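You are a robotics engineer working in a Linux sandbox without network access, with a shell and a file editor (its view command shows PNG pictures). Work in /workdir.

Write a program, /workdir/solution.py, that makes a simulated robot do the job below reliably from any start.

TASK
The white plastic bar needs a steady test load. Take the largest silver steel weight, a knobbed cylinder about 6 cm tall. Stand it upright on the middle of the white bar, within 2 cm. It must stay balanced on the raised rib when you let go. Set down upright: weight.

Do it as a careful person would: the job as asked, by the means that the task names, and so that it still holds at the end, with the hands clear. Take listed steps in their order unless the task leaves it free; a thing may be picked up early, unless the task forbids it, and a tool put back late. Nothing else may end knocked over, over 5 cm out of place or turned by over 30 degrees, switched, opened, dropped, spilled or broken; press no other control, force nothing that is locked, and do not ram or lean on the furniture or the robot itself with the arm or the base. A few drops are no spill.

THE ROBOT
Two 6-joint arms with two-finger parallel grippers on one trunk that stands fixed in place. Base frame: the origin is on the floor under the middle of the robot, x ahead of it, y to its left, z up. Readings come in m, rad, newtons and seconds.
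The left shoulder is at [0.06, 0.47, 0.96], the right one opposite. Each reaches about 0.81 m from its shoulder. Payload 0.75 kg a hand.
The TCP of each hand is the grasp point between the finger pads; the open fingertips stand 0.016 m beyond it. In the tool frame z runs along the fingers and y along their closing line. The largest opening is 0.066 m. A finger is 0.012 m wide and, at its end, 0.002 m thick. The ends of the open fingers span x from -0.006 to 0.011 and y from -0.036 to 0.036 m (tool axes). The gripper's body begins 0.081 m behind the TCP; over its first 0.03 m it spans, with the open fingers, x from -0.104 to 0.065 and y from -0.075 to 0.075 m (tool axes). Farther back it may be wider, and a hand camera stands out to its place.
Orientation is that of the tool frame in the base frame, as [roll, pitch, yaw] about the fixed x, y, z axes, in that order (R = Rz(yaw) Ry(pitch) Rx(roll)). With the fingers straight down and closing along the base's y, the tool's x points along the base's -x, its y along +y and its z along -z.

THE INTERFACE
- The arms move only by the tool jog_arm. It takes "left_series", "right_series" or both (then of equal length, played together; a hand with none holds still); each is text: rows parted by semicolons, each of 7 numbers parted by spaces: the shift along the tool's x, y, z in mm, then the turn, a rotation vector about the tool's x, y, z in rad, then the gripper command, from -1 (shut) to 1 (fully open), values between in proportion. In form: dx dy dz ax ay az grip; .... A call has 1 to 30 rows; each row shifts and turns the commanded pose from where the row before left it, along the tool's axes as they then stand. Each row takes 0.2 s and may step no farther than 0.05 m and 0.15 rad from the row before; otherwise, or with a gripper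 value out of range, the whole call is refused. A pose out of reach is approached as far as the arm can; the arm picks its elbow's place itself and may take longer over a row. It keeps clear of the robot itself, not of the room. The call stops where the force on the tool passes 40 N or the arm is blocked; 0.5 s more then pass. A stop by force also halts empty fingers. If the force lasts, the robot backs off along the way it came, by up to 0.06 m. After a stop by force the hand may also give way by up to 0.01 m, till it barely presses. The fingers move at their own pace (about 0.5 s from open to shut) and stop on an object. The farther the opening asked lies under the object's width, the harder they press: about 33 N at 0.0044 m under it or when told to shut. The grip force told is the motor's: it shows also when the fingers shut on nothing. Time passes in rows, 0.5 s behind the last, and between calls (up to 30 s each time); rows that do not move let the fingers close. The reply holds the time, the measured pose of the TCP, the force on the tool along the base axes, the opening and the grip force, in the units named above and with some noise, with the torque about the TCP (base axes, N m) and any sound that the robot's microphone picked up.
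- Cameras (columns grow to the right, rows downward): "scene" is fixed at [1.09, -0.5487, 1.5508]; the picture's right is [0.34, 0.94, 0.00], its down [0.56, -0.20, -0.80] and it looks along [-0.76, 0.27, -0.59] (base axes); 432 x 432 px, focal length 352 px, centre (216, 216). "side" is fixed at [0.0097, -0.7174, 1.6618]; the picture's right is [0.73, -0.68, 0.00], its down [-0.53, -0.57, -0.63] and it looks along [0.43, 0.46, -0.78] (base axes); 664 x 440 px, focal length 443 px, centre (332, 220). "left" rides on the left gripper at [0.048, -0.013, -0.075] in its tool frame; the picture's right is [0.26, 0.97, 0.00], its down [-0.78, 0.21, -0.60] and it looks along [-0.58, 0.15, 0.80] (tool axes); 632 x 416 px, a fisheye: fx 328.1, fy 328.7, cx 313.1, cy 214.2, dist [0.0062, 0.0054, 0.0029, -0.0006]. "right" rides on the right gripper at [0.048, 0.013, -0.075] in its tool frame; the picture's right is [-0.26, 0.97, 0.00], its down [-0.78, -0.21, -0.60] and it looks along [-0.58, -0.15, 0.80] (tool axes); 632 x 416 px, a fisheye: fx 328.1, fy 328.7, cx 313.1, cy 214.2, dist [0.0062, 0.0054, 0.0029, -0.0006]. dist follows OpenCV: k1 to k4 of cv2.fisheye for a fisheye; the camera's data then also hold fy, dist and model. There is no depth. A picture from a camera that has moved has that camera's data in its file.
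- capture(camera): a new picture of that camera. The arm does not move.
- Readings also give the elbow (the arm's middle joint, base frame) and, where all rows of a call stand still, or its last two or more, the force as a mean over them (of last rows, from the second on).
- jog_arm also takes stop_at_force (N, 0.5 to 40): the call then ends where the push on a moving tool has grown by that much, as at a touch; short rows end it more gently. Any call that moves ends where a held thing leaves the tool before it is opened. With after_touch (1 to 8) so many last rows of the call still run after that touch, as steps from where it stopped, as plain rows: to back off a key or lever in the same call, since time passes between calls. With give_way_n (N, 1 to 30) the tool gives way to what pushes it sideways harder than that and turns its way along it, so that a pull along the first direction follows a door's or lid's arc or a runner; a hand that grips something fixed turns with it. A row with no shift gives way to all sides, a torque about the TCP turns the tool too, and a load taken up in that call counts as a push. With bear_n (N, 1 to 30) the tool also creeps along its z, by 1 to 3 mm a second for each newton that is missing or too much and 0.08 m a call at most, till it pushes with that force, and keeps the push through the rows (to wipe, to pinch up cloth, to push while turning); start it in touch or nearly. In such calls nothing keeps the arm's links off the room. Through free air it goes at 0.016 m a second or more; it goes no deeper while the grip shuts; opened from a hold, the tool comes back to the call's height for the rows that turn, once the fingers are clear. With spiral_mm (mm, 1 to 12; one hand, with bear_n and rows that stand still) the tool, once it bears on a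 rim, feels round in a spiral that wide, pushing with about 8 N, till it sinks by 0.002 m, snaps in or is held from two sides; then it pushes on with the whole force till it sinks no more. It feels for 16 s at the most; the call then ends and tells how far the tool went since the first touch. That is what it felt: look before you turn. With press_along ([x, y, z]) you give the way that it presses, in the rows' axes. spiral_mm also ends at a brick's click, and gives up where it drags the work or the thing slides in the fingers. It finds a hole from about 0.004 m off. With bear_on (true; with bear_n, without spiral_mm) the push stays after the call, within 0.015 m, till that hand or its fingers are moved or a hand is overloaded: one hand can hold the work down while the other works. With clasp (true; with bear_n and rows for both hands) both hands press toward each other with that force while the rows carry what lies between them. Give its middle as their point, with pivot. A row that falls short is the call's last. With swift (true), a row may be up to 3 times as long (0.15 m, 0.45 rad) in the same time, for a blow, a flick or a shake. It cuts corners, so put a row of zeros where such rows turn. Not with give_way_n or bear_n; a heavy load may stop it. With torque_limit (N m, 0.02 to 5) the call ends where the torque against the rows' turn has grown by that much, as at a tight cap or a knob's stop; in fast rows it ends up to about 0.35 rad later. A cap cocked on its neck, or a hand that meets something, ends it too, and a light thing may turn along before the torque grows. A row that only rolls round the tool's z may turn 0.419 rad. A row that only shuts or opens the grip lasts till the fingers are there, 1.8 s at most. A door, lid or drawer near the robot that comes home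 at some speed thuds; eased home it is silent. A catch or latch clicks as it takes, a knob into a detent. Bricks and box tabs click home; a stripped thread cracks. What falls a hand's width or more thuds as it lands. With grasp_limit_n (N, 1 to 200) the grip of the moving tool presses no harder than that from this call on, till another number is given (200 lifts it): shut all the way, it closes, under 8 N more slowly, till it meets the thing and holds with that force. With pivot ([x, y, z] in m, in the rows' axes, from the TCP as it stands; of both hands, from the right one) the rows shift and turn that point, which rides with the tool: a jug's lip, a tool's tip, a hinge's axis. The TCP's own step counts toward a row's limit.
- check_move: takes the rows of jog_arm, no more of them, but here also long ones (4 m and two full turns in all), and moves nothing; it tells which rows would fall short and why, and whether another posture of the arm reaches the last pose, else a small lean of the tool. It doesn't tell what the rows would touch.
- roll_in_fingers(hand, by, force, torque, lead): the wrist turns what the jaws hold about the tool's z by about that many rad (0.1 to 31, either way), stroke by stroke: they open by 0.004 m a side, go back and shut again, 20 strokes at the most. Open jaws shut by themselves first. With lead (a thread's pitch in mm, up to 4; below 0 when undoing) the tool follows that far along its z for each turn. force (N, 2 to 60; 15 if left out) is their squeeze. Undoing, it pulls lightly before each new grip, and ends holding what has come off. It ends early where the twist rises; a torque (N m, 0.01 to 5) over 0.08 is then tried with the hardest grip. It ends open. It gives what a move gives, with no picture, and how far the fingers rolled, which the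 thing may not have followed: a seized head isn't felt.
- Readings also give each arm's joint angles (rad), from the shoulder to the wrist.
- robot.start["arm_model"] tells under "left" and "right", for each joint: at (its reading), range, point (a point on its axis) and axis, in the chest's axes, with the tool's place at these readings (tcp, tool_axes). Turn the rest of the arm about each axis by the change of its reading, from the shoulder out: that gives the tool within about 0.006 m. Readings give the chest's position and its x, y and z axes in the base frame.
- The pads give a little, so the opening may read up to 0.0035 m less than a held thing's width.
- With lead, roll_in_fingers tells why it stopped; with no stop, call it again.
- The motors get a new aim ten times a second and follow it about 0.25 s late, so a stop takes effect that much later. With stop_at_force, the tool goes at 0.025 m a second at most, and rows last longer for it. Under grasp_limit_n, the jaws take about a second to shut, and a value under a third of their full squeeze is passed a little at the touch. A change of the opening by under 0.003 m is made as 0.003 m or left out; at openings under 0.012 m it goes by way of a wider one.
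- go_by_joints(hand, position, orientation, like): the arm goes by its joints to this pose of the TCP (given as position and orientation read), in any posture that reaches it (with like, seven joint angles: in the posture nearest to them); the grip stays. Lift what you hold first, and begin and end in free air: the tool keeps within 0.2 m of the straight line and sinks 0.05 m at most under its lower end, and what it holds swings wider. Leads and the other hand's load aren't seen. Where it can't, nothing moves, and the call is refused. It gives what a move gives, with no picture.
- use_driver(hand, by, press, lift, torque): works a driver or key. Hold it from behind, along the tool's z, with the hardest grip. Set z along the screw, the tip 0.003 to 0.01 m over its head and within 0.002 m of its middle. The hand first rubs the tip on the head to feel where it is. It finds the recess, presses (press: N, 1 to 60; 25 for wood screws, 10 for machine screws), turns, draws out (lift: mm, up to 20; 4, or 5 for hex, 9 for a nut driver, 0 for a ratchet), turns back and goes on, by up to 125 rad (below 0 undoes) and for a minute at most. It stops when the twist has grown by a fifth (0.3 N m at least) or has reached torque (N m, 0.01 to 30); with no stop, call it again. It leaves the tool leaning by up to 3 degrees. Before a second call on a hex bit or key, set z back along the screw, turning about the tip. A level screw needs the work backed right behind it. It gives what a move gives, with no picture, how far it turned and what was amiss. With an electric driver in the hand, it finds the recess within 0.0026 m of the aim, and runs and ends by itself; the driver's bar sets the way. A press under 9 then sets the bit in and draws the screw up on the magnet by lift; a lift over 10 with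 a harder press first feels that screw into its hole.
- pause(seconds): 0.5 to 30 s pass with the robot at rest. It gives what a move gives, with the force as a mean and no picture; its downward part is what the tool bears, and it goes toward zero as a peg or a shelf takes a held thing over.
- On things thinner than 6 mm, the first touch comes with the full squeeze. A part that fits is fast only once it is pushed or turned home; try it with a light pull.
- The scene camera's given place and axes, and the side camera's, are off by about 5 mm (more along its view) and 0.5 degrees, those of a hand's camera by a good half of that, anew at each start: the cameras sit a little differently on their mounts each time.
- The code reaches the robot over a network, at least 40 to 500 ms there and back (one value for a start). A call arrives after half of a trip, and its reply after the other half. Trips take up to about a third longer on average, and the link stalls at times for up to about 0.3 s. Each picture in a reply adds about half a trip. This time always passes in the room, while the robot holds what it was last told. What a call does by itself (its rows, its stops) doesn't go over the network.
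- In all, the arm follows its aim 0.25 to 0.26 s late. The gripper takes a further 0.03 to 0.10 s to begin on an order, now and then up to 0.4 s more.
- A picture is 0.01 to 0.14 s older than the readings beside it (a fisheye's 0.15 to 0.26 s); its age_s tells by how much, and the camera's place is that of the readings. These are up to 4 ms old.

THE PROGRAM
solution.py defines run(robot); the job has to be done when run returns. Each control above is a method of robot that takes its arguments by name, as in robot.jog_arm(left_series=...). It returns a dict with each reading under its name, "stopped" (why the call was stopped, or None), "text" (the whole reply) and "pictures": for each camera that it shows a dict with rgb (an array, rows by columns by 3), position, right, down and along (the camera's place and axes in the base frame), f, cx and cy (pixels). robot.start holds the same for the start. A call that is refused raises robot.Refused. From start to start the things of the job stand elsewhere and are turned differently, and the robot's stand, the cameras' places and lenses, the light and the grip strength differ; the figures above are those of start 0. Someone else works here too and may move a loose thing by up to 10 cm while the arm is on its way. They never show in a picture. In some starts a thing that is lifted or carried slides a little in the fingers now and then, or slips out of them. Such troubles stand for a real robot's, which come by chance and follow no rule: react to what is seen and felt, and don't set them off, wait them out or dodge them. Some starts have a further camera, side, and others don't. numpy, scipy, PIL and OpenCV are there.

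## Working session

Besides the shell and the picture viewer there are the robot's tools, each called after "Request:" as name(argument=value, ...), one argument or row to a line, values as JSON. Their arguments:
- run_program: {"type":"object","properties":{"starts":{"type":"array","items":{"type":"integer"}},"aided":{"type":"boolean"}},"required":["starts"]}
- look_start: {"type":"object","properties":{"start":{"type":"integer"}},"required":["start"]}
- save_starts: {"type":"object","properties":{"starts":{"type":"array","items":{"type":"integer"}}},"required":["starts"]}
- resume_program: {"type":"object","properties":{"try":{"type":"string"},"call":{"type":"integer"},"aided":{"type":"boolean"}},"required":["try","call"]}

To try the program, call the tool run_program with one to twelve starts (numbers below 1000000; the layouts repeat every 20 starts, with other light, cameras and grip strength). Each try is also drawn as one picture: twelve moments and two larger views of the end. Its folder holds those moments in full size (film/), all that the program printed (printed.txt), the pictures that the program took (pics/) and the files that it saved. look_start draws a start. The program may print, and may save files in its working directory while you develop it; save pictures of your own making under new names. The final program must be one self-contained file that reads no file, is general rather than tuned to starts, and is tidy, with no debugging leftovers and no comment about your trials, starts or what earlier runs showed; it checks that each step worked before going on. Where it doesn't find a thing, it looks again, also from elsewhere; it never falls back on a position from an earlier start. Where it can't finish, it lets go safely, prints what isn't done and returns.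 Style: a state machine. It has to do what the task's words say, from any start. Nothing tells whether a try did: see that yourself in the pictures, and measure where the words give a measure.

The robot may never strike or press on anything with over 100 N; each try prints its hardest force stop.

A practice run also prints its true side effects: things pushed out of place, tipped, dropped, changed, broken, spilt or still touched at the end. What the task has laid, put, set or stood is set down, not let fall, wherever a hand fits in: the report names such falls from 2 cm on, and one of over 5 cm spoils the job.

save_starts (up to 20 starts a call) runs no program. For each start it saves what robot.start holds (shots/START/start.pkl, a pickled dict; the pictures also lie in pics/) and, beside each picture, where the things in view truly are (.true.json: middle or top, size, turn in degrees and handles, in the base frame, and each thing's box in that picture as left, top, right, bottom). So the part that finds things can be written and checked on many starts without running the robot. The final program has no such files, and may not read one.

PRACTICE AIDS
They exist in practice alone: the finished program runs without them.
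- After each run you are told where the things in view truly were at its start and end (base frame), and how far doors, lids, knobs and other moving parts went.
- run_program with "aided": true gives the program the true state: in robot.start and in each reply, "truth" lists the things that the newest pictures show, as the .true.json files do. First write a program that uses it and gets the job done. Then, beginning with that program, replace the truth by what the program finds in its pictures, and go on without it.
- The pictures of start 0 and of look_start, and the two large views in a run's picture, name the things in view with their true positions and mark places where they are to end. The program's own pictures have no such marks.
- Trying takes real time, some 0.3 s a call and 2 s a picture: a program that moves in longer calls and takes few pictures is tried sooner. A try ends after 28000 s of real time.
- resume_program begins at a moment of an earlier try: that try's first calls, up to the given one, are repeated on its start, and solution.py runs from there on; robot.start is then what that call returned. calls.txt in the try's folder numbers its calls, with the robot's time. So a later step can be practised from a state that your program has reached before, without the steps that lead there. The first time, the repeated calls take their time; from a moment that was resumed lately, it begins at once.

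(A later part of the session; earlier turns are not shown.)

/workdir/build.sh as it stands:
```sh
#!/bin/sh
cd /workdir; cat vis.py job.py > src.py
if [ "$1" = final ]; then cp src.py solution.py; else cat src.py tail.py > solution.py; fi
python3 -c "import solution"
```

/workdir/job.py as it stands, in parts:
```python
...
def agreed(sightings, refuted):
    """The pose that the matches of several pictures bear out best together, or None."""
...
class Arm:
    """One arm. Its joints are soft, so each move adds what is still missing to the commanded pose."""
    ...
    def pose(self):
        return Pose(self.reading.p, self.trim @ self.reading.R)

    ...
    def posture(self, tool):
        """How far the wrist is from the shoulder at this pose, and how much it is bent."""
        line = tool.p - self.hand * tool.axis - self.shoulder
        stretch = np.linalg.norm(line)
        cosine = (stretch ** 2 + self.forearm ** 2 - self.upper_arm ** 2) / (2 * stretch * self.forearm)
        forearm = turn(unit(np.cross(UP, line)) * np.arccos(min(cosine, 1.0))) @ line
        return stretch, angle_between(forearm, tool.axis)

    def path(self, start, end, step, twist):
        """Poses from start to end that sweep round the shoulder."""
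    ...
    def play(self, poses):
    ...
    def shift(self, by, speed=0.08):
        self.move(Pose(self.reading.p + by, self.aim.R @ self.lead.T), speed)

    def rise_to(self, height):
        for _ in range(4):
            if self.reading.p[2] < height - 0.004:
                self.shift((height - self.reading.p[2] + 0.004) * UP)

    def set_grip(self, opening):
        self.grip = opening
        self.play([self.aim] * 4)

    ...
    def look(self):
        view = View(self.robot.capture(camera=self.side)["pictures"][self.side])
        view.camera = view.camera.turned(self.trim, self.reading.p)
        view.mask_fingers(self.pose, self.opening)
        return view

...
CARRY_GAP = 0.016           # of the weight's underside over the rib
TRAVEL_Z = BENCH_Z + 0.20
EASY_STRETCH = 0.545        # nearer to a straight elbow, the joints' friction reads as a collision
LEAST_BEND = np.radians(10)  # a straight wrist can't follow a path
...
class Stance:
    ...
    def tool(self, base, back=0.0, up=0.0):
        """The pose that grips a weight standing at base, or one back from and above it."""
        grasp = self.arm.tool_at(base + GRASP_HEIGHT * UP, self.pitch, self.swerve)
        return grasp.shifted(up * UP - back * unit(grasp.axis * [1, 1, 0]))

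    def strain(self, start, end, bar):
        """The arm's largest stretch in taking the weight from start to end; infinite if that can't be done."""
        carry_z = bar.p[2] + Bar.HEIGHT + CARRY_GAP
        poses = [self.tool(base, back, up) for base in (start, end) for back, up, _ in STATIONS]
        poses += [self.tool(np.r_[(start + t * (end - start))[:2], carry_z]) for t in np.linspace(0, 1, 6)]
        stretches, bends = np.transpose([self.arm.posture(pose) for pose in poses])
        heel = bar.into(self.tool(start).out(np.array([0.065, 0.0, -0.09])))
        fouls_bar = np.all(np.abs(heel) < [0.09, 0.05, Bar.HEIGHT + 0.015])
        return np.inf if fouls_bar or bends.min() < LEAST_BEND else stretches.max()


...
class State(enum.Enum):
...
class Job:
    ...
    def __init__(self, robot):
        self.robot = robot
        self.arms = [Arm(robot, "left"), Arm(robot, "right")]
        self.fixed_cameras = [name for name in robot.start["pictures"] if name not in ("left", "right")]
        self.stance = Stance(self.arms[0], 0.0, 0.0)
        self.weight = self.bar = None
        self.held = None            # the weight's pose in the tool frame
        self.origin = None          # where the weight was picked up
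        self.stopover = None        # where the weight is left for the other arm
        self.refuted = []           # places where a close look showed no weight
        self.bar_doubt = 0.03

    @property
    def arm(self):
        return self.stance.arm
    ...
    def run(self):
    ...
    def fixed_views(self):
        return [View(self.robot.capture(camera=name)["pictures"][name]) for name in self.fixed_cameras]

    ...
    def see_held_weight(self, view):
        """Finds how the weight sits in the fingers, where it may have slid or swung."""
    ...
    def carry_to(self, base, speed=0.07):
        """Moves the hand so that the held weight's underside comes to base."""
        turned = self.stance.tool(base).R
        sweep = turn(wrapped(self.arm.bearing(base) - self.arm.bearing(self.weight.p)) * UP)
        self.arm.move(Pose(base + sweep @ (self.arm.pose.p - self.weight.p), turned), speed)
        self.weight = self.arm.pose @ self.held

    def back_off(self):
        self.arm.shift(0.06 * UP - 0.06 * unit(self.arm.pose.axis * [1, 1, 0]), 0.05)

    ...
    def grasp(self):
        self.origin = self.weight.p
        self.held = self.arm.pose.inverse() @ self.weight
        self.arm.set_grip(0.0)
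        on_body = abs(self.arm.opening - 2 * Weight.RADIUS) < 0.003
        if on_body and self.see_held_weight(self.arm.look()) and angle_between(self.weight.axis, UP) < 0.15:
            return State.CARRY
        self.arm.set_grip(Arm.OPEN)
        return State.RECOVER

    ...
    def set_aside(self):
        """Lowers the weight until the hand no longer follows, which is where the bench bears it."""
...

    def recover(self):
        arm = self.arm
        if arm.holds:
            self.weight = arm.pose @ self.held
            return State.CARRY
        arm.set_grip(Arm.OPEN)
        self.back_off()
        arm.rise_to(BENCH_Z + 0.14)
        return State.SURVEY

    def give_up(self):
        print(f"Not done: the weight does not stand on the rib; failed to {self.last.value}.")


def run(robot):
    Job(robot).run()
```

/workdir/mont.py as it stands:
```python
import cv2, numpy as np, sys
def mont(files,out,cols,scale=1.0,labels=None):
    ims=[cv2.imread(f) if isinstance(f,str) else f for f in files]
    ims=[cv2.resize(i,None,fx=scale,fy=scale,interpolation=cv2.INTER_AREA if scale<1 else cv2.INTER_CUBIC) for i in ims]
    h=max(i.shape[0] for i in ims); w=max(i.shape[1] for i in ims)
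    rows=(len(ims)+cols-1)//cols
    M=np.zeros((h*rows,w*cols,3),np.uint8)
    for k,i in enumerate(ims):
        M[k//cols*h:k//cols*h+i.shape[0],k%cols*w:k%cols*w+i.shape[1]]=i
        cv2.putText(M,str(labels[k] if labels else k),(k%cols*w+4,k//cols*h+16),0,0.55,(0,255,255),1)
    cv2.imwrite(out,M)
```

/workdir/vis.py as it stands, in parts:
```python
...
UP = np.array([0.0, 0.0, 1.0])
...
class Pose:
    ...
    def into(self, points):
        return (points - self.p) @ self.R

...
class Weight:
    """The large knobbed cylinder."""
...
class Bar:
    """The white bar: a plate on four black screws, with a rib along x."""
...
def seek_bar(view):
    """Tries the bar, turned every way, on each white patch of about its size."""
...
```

Request:
run_program(
  starts=[14,3,28,25],
  aided=true,
)

```text
start 14: the program ran to its end; ended at 152 s after 92 calls; force stops 3, the hardest at 40 N; side effects: weight is still touched; picture: runs/009_start14/film.png
truly, at the start (base frame, m): 500 g test weight middle [0.53, -0.22, 0.831], turned -90.0 degrees; white bar middle [0.55, -0.02, 0.818], turned -90.0 degrees; plus jog button middle [0.642, 0.173, 0.856], slid to -0.0 (shut 0.0, open 0.004)
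truly, at the end (base frame, m): 500 g test weight middle [0.354, 0.074, 0.897], turned -56.0 degrees; white bar middle [0.55, -0.02, 0.818], turned -90.0 degrees; plus jog button middle [0.642, 0.173, 0.856], slid to -0.0 (shut 0.0, open 0.004); minus jog button middle [0.642, 0.213, 0.856], slid to -0.0 (shut 0.0, open 0.004); sweep button middle [0.642, 0.257, 0.856], slid to -0.0 (shut 0.0, open 0.004); stop knob middle [0.693, 0.149, 0.879], slid to 0.0 (shut 0.0, open 0.008); home button middle [0.642, 0.297, 0.856], slid to -0.0 (shut 0.0, open 0.004); speed dial middle [0.689, 0.273, 0.861], turned to 40.0 degrees (shut -40.0, open 40.0); go button middle [0.642, 0.337, 0.856], slid to -0.0 (shut 0.0, open 0.004); angle dial middle [0.731, 0.207, 0.861], turned to 120.0 degrees (shut -120.0, open 120.0); round bar middle [0.655, 0.645, 0.818], turned -96.0 degrees; drive switch middle [0.689, 0.333, 0.861], turned to 60.0 degrees (shut 0.0, open 60.0); thin bar middle [0.65, 0.485, 0.818], turned -87.0 degrees
truly, parts that move: plus jog button slides from 0 (shut) to 4 (open) mm: -0 at the start, -0 to -0 on the way, -0 at the end; go button slides from 0 (shut) to 4 (open) mm: -0 at the start, -0 to -0 on the way, -0 at the end; home button slides from 0 (shut) to 4 (open) mm: -0 at the start, -0 to -0 on the way, -0 at the end; drive switch turns from 0 (shut) to 60 (open) degrees: 60 at the start, 60 to 60 on the way, 60 at the end; meter switch turns from 0 (shut) to 60 (open) degrees: 60 at the start, 60 to 60 on the way, 60 at the end; log button slides from 0 (shut) to 4 (open) mm: -0 at the start, -0 to -0 on the way, -0 at the end; tare button slides from 0 (shut) to 4 (open) mm: -0 at the start, -0 to -0 on the way, -0 at the end; clear button slides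 from 0 (shut) to 4 (open) mm: -0 at the start, -0 to -0 on the way, -0 at the end
0.467/0.03:23 0.467/0.08:23 0.488/0.03:25 0.489/0.08:25 0.502/0.03:26 0.504/0.08:25 0.517/0.03:26 0.518/0.08:X 0.530/0.03:X 0.531/0.08:X

start 3: the program ran to its end; ended at 147 s after 89 calls; force stops 1, the hardest at 40 N; side effects: weight is still touched; picture: runs/009_start3/film.png
truly, at the start (base frame, m): 500 g test weight middle [0.43, -0.12, 0.831], turned -90.0 degrees; white bar middle [0.45, 0.08, 0.818], turned -90.0 degrees; meter switch middle [0.563, -0.267, 0.857], turned to 60.0 degrees (shut 0.0, open 60.0); log button middle [0.537, -0.335, 0.852], slid to -0.0 (shut 0.0, open 0.004); tare button middle [0.575, -0.313, 0.852], slid to -0.0 (shut 0.0, open 0.004); clear button middle [0.575, -0.357, 0.852], slid to -0.0 (shut 0.0, open 0.004); unit dial middle [0.563, -0.403, 0.857], turned to -40.0 degrees (shut -40.0, open 40.0); rubber tip middle [0.695, -0.175, 0.937], turned -90.0 degrees; touch probe middle [0.695, -0.175, 0.872], turned -90.0 degrees; probe stand middle [0.695, -0.175, 0.827], turned -90.0 degrees; turntable middle [0.704, 0.0, 0.909], turned to 90.0 degrees (shut 0.0, open 90.0); plus jog button middle [0.542, 0.273, 0.856], slid to -0.0 (shut 0.0, open 0.004); force plate middle [0.722, 0.0, 0.937], slid to -0.0 (shut 0.0, open 0.0); 20 g test weight middle [0.54, -0.513, 0.819], turned -90.0 degrees; stop knob middle [0.593, 0.249, 0.879], slid to 0.0 (shut 0.0, open 0.008); minus jog button middle [0.542, 0.313, 0.856], slid to -0.0 (shut 0.0, open 0.004)
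truly, at the end (base frame, m): 500 g test weight middle [0.332, 0.095, 0.902], turned -71.0 degrees; white bar middle [0.45, 0.08, 0.818], turned -90.0 degrees; plus jog button middle [0.542, 0.273, 0.856], slid to -0.0 (shut 0.0, open 0.004); stop knob middle [0.593, 0.249, 0.879], slid to 0.0 (shut 0.0, open 0.008); minus jog button middle [0.542, 0.313, 0.856], slid to -0.0 (shut 0.0, open 0.004); thin bar middle [0.55, 0.585, 0.818], turned -87.0 degrees; angle dial middle [0.631, 0.307, 0.861], turned to 120.0 degrees (shut -120.0, open 120.0); speed dial middle [0.589, 0.373, 0.861], turned to 40.0 degrees (shut -40.0, open 40.0); turntable middle [0.704, 0.0, 0.909], turned to 90.0 degrees (shut 0.0, open 90.0); force plate middle [0.722, 0.0, 0.937], slid to -0.0 (shut 0.0, open 0.0); broad block middle [0.655, 0.59, 0.818], turned -94.0 degrees; meter switch middle [0.563, -0.267, 0.857], turned to 60.0 degrees (shut 0.0, open 60.0)
truly, parts that move: meter switch turns from 0 (shut) to 60 (open) degrees: 60 at the start, 60 to 60 on the way, 60 at the end; log button slides from 0 (shut) to 4 (open) mm: -0 at the start, -0 to -0 on the way, -0 at the end; tare button slides from 0 (shut) to 4 (open) mm: -0 at the start, -0 to -0 on the way, -0 at the end; clear button slides from 0 (shut) to 4 (open) mm: -0 at the start, -0 to -0 on the way, -0 at the end; unit dial turns from -40 (shut) to 40 (open) degrees: -40 at the start, -40 to -40 on the way, -40 at the end; turntable turns from 0 (shut) to 90 (open) degrees: 90 at the start, 90 to 90 on the way, 90 at the end; plus jog button slides from 0 (shut) to 4 (open) mm: -0 at the start, -0 to -0 on the way, -0 at the end; force plate slides from 0 (shut) to 0 (open) mm: -0 at the start, -0 to -0 on the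 way, -0 at the end
0.464/0.03:21 0.464/0.08:21 0.485/0.03:22 0.484/0.08:23 0.498/0.03:23 0.499/0.08:23 0.513/0.03:24 0.514/0.08:25 0.528/0.03:24 0.529/0.08:X

start 28: the program crashed; ended at 41 s after 22 calls; force stops 0; side effects: weight was dropped, not set down; picture: runs/009_start28/film.png
truly, at the start (base frame, m): 500 g test weight middle [0.48, -0.07, 0.831], turned -90.0 degrees; white bar middle [0.5, 0.13, 0.818], turned -90.0 degrees; meter switch middle [0.613, -0.217, 0.857], turned to 60.0 degrees (shut 0.0, open 60.0); log button middle [0.587, -0.285, 0.852], slid to -0.0 (shut 0.0, open 0.004); tare button middle [0.625, -0.263, 0.852], slid to -0.0 (shut 0.0, open 0.004); clear button middle [0.625, -0.307, 0.852], slid to -0.0 (shut 0.0, open 0.004); plus jog button middle [0.592, 0.323, 0.856], slid to -0.0 (shut 0.0, open 0.004); unit dial middle [0.613, -0.353, 0.857], turned to -40.0 degrees (shut -40.0, open 40.0); stop knob middle [0.643, 0.299, 0.879], slid to 0.0 (shut 0.0, open 0.008); minus jog button middle [0.592, 0.363, 0.856], slid to -0.0 (shut 0.0, open 0.004); rubber tip middle [0.745, -0.125, 0.937], turned -90.0 degrees; sweep button middle [0.592, 0.407, 0.856], slid to -0.0 (shut 0.0, open 0.004); touch probe middle [0.745, -0.125, 0.872], turned -90.0 degrees
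truly, at the end (base frame, m): 500 g test weight middle [0.493, -0.067, 0.831], turned -89.0 degrees; white bar middle [0.5, 0.13, 0.818], turned -90.0 degrees; meter switch middle [0.613, -0.217, 0.857], turned to 60.0 degrees (shut 0.0, open 60.0); log button middle [0.587, -0.285, 0.852], slid to -0.0 (shut 0.0, open 0.004); tare button middle [0.625, -0.263, 0.852], slid to -0.0 (shut 0.0, open 0.004); rubber tip middle [0.745, -0.125, 0.937], turned -90.0 degrees; touch probe middle [0.745, -0.125, 0.872], turned -90.0 degrees; clear button middle [0.625, -0.307, 0.852], slid to -0.0 (shut 0.0, open 0.004); probe stand middle [0.745, -0.125, 0.827], turned -90.0 degrees; turntable middle [0.754, 0.05, 0.909], turned to 90.0 degrees (shut 0.0, open 90.0); force plate middle [0.772, 0.05, 0.937], slid to -0.0 (shut 0.0, open 0.0); unit dial middle [0.613, -0.353, 0.857], turned to -40.0 degrees (shut -40.0, open 40.0); go button middle [0.592, 0.487, 0.856], slid to -0.0 (shut 0.0, open 0.004); thin bar middle [0.6, 0.635, 0.818], turned -87.0 degrees; home button middle [0.592, 0.447, 0.856], slid to -0.0 (shut 0.0, open 0.004); drive switch middle [0.639, 0.483, 0.861], turned to 60.0 degrees (shut 0.0, open 60.0)
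truly, parts that move: meter switch turns from 0 (shut) to 60 (open) degrees: 60 at the start, 60 to 60 on the way, 60 at the end; log button slides from 0 (shut) to 4 (open) mm: -0 at the start, -0 to -0 on the way, -0 at the end; tare button slides from 0 (shut) to 4 (open) mm: -0 at the start, -0 to -0 on the way, -0 at the end; clear button slides from 0 (shut) to 4 (open) mm: -0 at the start, -0 to -0 on the way, -0 at the end; plus jog button slides from 0 (shut) to 4 (open) mm: -0 at the start, -0 to -0 on the way, -0 at the end; unit dial turns from -40 (shut) to 40 (open) degrees: -40 at the start, -40 to -40 on the way, -40 at the end; stop knob slides from 0 (shut) to 8 (open) mm: 0 at the start, 0 to 0 on the way, 0 at the end; minus jog button slides from 0 (shut) to 4 (open) mm: -0 at the start, -0 to -0 on the way, -0 at the end
Traceback (most recent call last):
  File "solution.py", line 966, in run
    j.grasp(); a=j.arm; a.rise_to(.92); T=[]
                        ~~~~~~~~~^^^^^
  File "solution.py", line 594, in rise_to
    self.shift((height - self.reading.p[2] + 0.004) * UP)
    ~~~~~~~~~~^^^^^^^^^^^^^^^^^^^^^^^^^^^^^^^^^^^^^^^^^^^
  File "solution.py", line 589, in shift
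    self.move(Pose(self.reading.p + by, self.aim.R @ self.lead.T), speed)
    ~~~~~~~~~^^^^^^^^^^^^^^^^^^^^^^^^^^^^^^^^^^^^^^^^^^^^^^^^^^^^^^^^^^^^
  File "solution.py", line 586, in move
    self.play(self.path(self.aim, target, 0.2 * speed, 0.08) + [target])
    ~~~~~~~~~^^^^^^^^^^^^^^^^^^^^^^^^^^^^^^^^^^^^^^^^^^^^^^^^^^^^^^^^^^^
  File "solution.py", line 582, in play
    raise Hindered(reply["stopped"] or "a pose is out of reach")
<run_path>.Hindered: stopped in row 4 (right hand): the held thing left the tool; the commanded pose is now the measured one

start 25: the program ran to its end; ended at 151 s after 89 calls; force stops 1, the hardest at 40 N; side effects: weight is still touched; picture: runs/009_start25/film.png
truly, at the start (base frame, m): 500 g test weight middle [0.43, -0.17, 0.831], turned -90.0 degrees; white bar middle [0.45, 0.03, 0.818], turned -90.0 degrees; plus jog button middle [0.542, 0.223, 0.856], slid to -0.0 (shut 0.0, open 0.004); stop knob middle [0.593, 0.199, 0.879], slid to 0.0 (shut 0.0, open 0.008); meter switch middle [0.563, -0.317, 0.857], turned to 60.0 degrees (shut 0.0, open 60.0); minus jog button middle [0.542, 0.263, 0.856], slid to -0.0 (shut 0.0, open 0.004); log button middle [0.537, -0.385, 0.852], slid to -0.0 (shut 0.0, open 0.004); tare button middle [0.575, -0.363, 0.852], slid to -0.0 (shut 0.0, open 0.004); sweep button middle [0.542, 0.307, 0.856], slid to -0.0 (shut 0.0, open 0.004); clear button middle [0.575, -0.407, 0.852], slid to -0.0 (shut 0.0, open 0.004); rubber tip middle [0.695, -0.225, 0.937], turned -90.0 degrees; angle dial middle [0.631, 0.257, 0.861], turned to 120.0 degrees (shut -120.0, open 120.0); turntable middle [0.704, -0.05, 0.909], turned to 90.0 degrees (shut 0.0, open 90.0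); home button middle [0.542, 0.347, 0.856], slid to -0.0 (shut 0.0, open 0.004); speed dial middle [0.589, 0.323, 0.861], turned to 40.0 degrees (shut -40.0, open 40.0); force plate middle [0.722, -0.05, 0.937], slid to -0.0 (shut 0.0, open 0.0)
truly, at the end (base frame, m): 500 g test weight middle [0.349, 0.075, 0.9], turned -64.0 degrees; white bar middle [0.45, 0.03, 0.818], turned -90.0 degrees; plus jog button middle [0.542, 0.223, 0.856], slid to -0.0 (shut 0.0, open 0.004); minus jog button middle [0.542, 0.263, 0.856], slid to -0.0 (shut 0.0, open 0.004); stop knob middle [0.593, 0.199, 0.879], slid to 0.0 (shut 0.0, open 0.008); sweep button middle [0.542, 0.307, 0.856], slid to -0.0 (shut 0.0, open 0.004); home button middle [0.542, 0.347, 0.856], slid to -0.0 (shut 0.0, open 0.004); angle dial middle [0.631, 0.257, 0.861], turned to 120.0 degrees (shut -120.0, open 120.0); speed dial middle [0.589, 0.323, 0.861], turned to 40.0 degrees (shut -40.0, open 40.0); thin bar middle [0.55, 0.535, 0.818], turned -87.0 degrees; round bar middle [0.555, 0.695, 0.818], turned -96.0 degrees; go button middle [0.542, 0.387, 0.856], slid to -0.0 (shut 0.0, open 0.004); turntable middle [0.704, -0.05, 0.909], turned to 90.0 degrees (shut 0.0, open 90.0); drive switch middle [0.589, 0.383, 0.861], turned to 60.0 degrees (shut 0.0, open 60.0); force plate middle [0.722, -0.05, 0.937], slid to -0.0 (shut 0.0, open 0.0); broad block middle [0.655, 0.54, 0.818], turned -94.0 degrees
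truly, parts that move: plus jog button slides from 0 (shut) to 4 (open) mm: -0 at the start, -0 to -0 on the way, -0 at the end; stop knob slides from 0 (shut) to 8 (open) mm: 0 at the start, 0 to 0 on the way, 0 at the end; meter switch turns from 0 (shut) to 60 (open) degrees: 60 at the start, 60 to 60 on the way, 60 at the end; minus jog button slides from 0 (shut) to 4 (open) mm: -0 at the start, -0 to -0 on the way, -0 at the end; log button slides from 0 (shut) to 4 (open) mm: -0 at the start, -0 to -0 on the way, -0 at the end; tare button slides from 0 (shut) to 4 (open) mm: -0 at the start, -0 to -0 on the way, -0 at the end; sweep button slides from 0 (shut) to 4 (open) mm: -0 at the start, -0 to -0 on the way, -0 at the end; clear button slides from 0 (shut) to 4 (open) mm: -0 at the start, -0 to -0 on the way, -0 at the end
0.464/0.03:23 0.465/0.08:24 0.485/0.03:23 0.485/0.08:24 0.501/0.03:24 0.501/0.08:23 0.516/0.03:25 0.515/0.08:25 0.530/0.03:27 0.531/0.08:X
```

```bash
cd /workdir && tail -5 runs/009_start28/calls.txt; ls runs/009_start28 runs/009_start28/film; grep -n 'stop\|left the' runs/008_start8/calls.txt | head; python3 - <<'E'
from mont import mont
import glob
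f=sorted(glob.glob('runs/009_start28/film/*'))
print(f[-4:])
E
```

```text
18 34.1 s capture
19 36.2 s jog_arm
20 36.4 s capture
21 38.8 s jog_arm
22 40.8 s jog_arm
runs/009_start28:
calls.txt
film
film.png
pics
printed.txt
solution.py

runs/009_start28/film:
00_0s.png
01_0s.png
02_0s.png
03_19s.png
04_19s.png
05_24s.png
06_24s.png
07_30s.png
08_30s.png
09_36s.png
10_36s.png
11_41s.png
['runs/009_start28/film/08_30s.png', 'runs/009_start28/film/09_36s.png', 'runs/009_start28/film/10_36s.png', 'runs/009_start28/film/11_41s.png']
```

View /workdir/runs/009_start28/film.png

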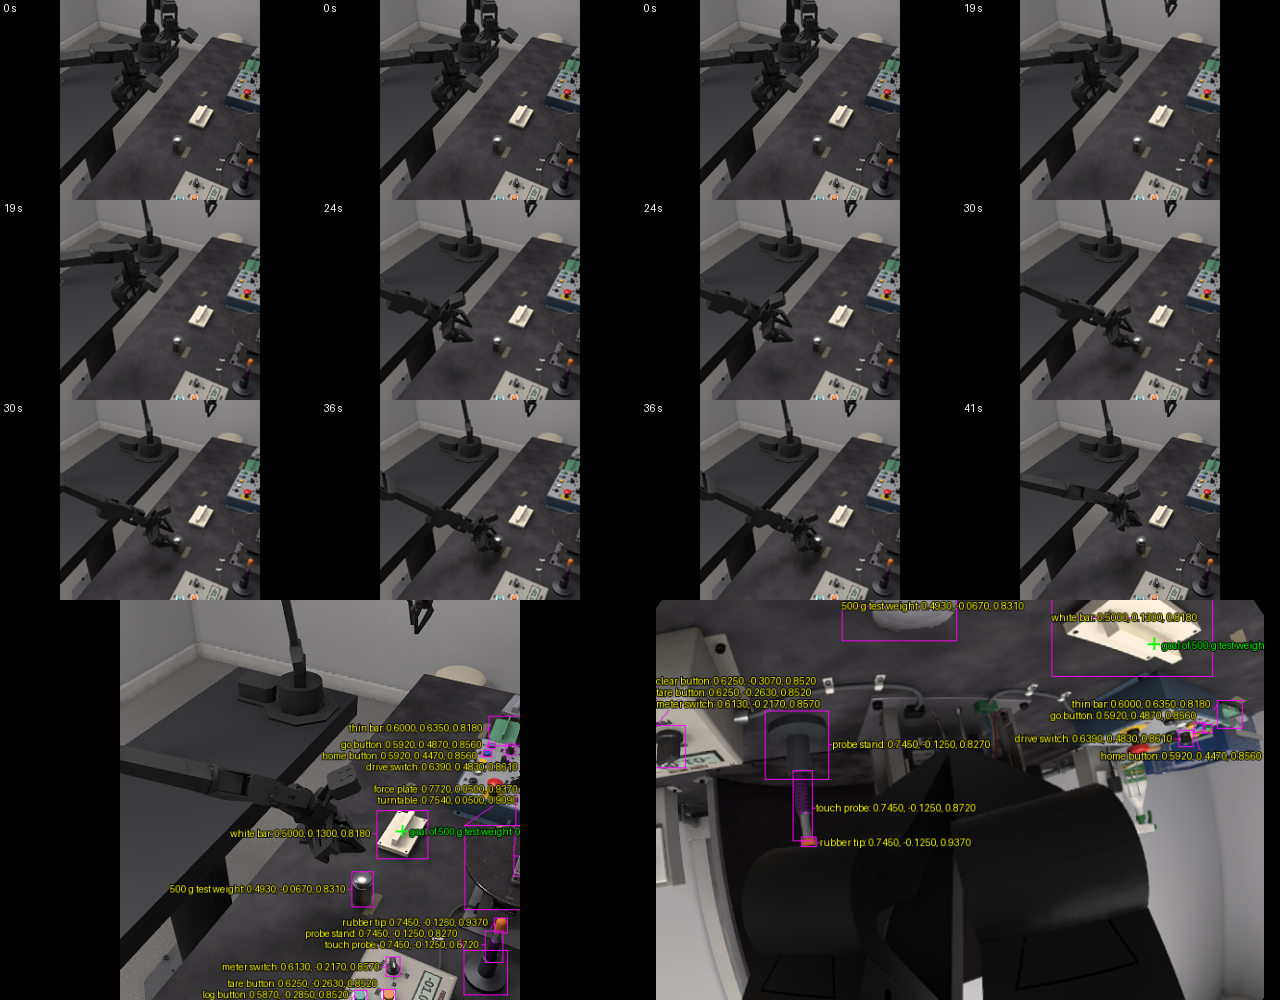

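```bash
cd /workdir && python3 - <<'E'
s=open('job.py').read()
def rep(a,b,new):
    global s
    i=s.index(a); j=s.index(b,i); s=s[:i]+new+s[j:]
s=s.replace('''        self.play(self.path(self.aim, target, 0.2 * speed, 0.08) + [target])
''','''        if self.holds:
            speed = min(speed, 0.03 if max(self.posture(goal)[0], self.posture(self.pose)[0]) > 0.49 else 0.06)
        self.play(self.path(self.aim, target, 0.2 * speed, 0.08) + [target])
''')
s=s.replace("EASY_STRETCH = 0.545        # nearer to a straight elbow, the joints' friction reads as a collision",
"EASY_STRETCH = 0.54         # nearer to a straight elbow, the joints' friction reads as a collision\nLIFT_MARGIN = 0.03          # it does so sooner where the arm lifts the load and draws it in")
s=s.replace("np.inf if fouls_bar or bends.min() < LEAST_BEND else stretches.max()","np.inf if fouls_bar or bends.min() < LEAST_BEND else max(stretches.max(), lifting + LIFT_MARGIN)")
s=s.replace("        heel = bar.into(","        lifting = self.arm.posture(self.tool(start))[0]\n        heel = bar.into(")
s=s.replace("on_body = abs(self.arm.opening - 2 * Weight.RADIUS) < 0.003","on_body = -0.0045 < self.arm.opening - 2 * Weight.RADIUS < 0.002")
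rep('    def recover(','def run(robot)','''    def recover(self):
        """An empty hand gets clear and starts anew. A full one tries again, or else puts the weight back."""
        arm = self.arm
        if not arm.holds:
            if arm.grip < Arm.OPEN:
                arm.shift(0.03 * UP)
                arm.set_grip(Arm.OPEN)
            self.back_off()
            return State.SURVEY
        self.setbacks += 1
        self.weight = arm.pose @ self.held
        arm.rise_to(arm.pose.p[2] + self.origin[2] + Bar.HEIGHT + CARRY_GAP - self.weight.p[2])
        view = arm.look()
        bar = agreed([seek_bar(view) for view in self.fixed_views() + [view]], [])
        if bar is None or self.setbacks > 2 or not self.see_held_weight(view):
            self.stopover = self.origin
        elif self.stopover is None:
            self.bar = bar
            if self.stance.strain(self.origin, self.seat, bar) > EASY_STRETCH + 0.015:
                self.stopover = self.origin
        return State.CARRY

    def give_up(self):
        """Stands a weight that is still held on the bench where it came from, and says what is left undone."""
        try:
            if self.arm.holds:
                self.weight = self.arm.pose @ self.held
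                self.carry_to(np.r_[self.origin[:2], self.weight.p[2]])
                self.set_aside()
        except (Hindered, self.robot.Refused) as reason:
            print(f"Hindered while putting the weight down: {reason}")
        print(f"Not done: the weight is not known to stand on the rib. Failed to {self.last.value}.")


''')
s=s.replace("        self.bar_doubt = 0.03\n\n    @property","        self.bar_doubt = 0.03\n        self.setbacks = 0           # since the weight was picked up\n\n    @property")
s=s.replace("        self.origin = self.weight.p\n","        self.origin, self.setbacks = self.weight.p, 0\n")
open('job.py','w').write(s)
E
./build.sh
```

```text
(no output)
```

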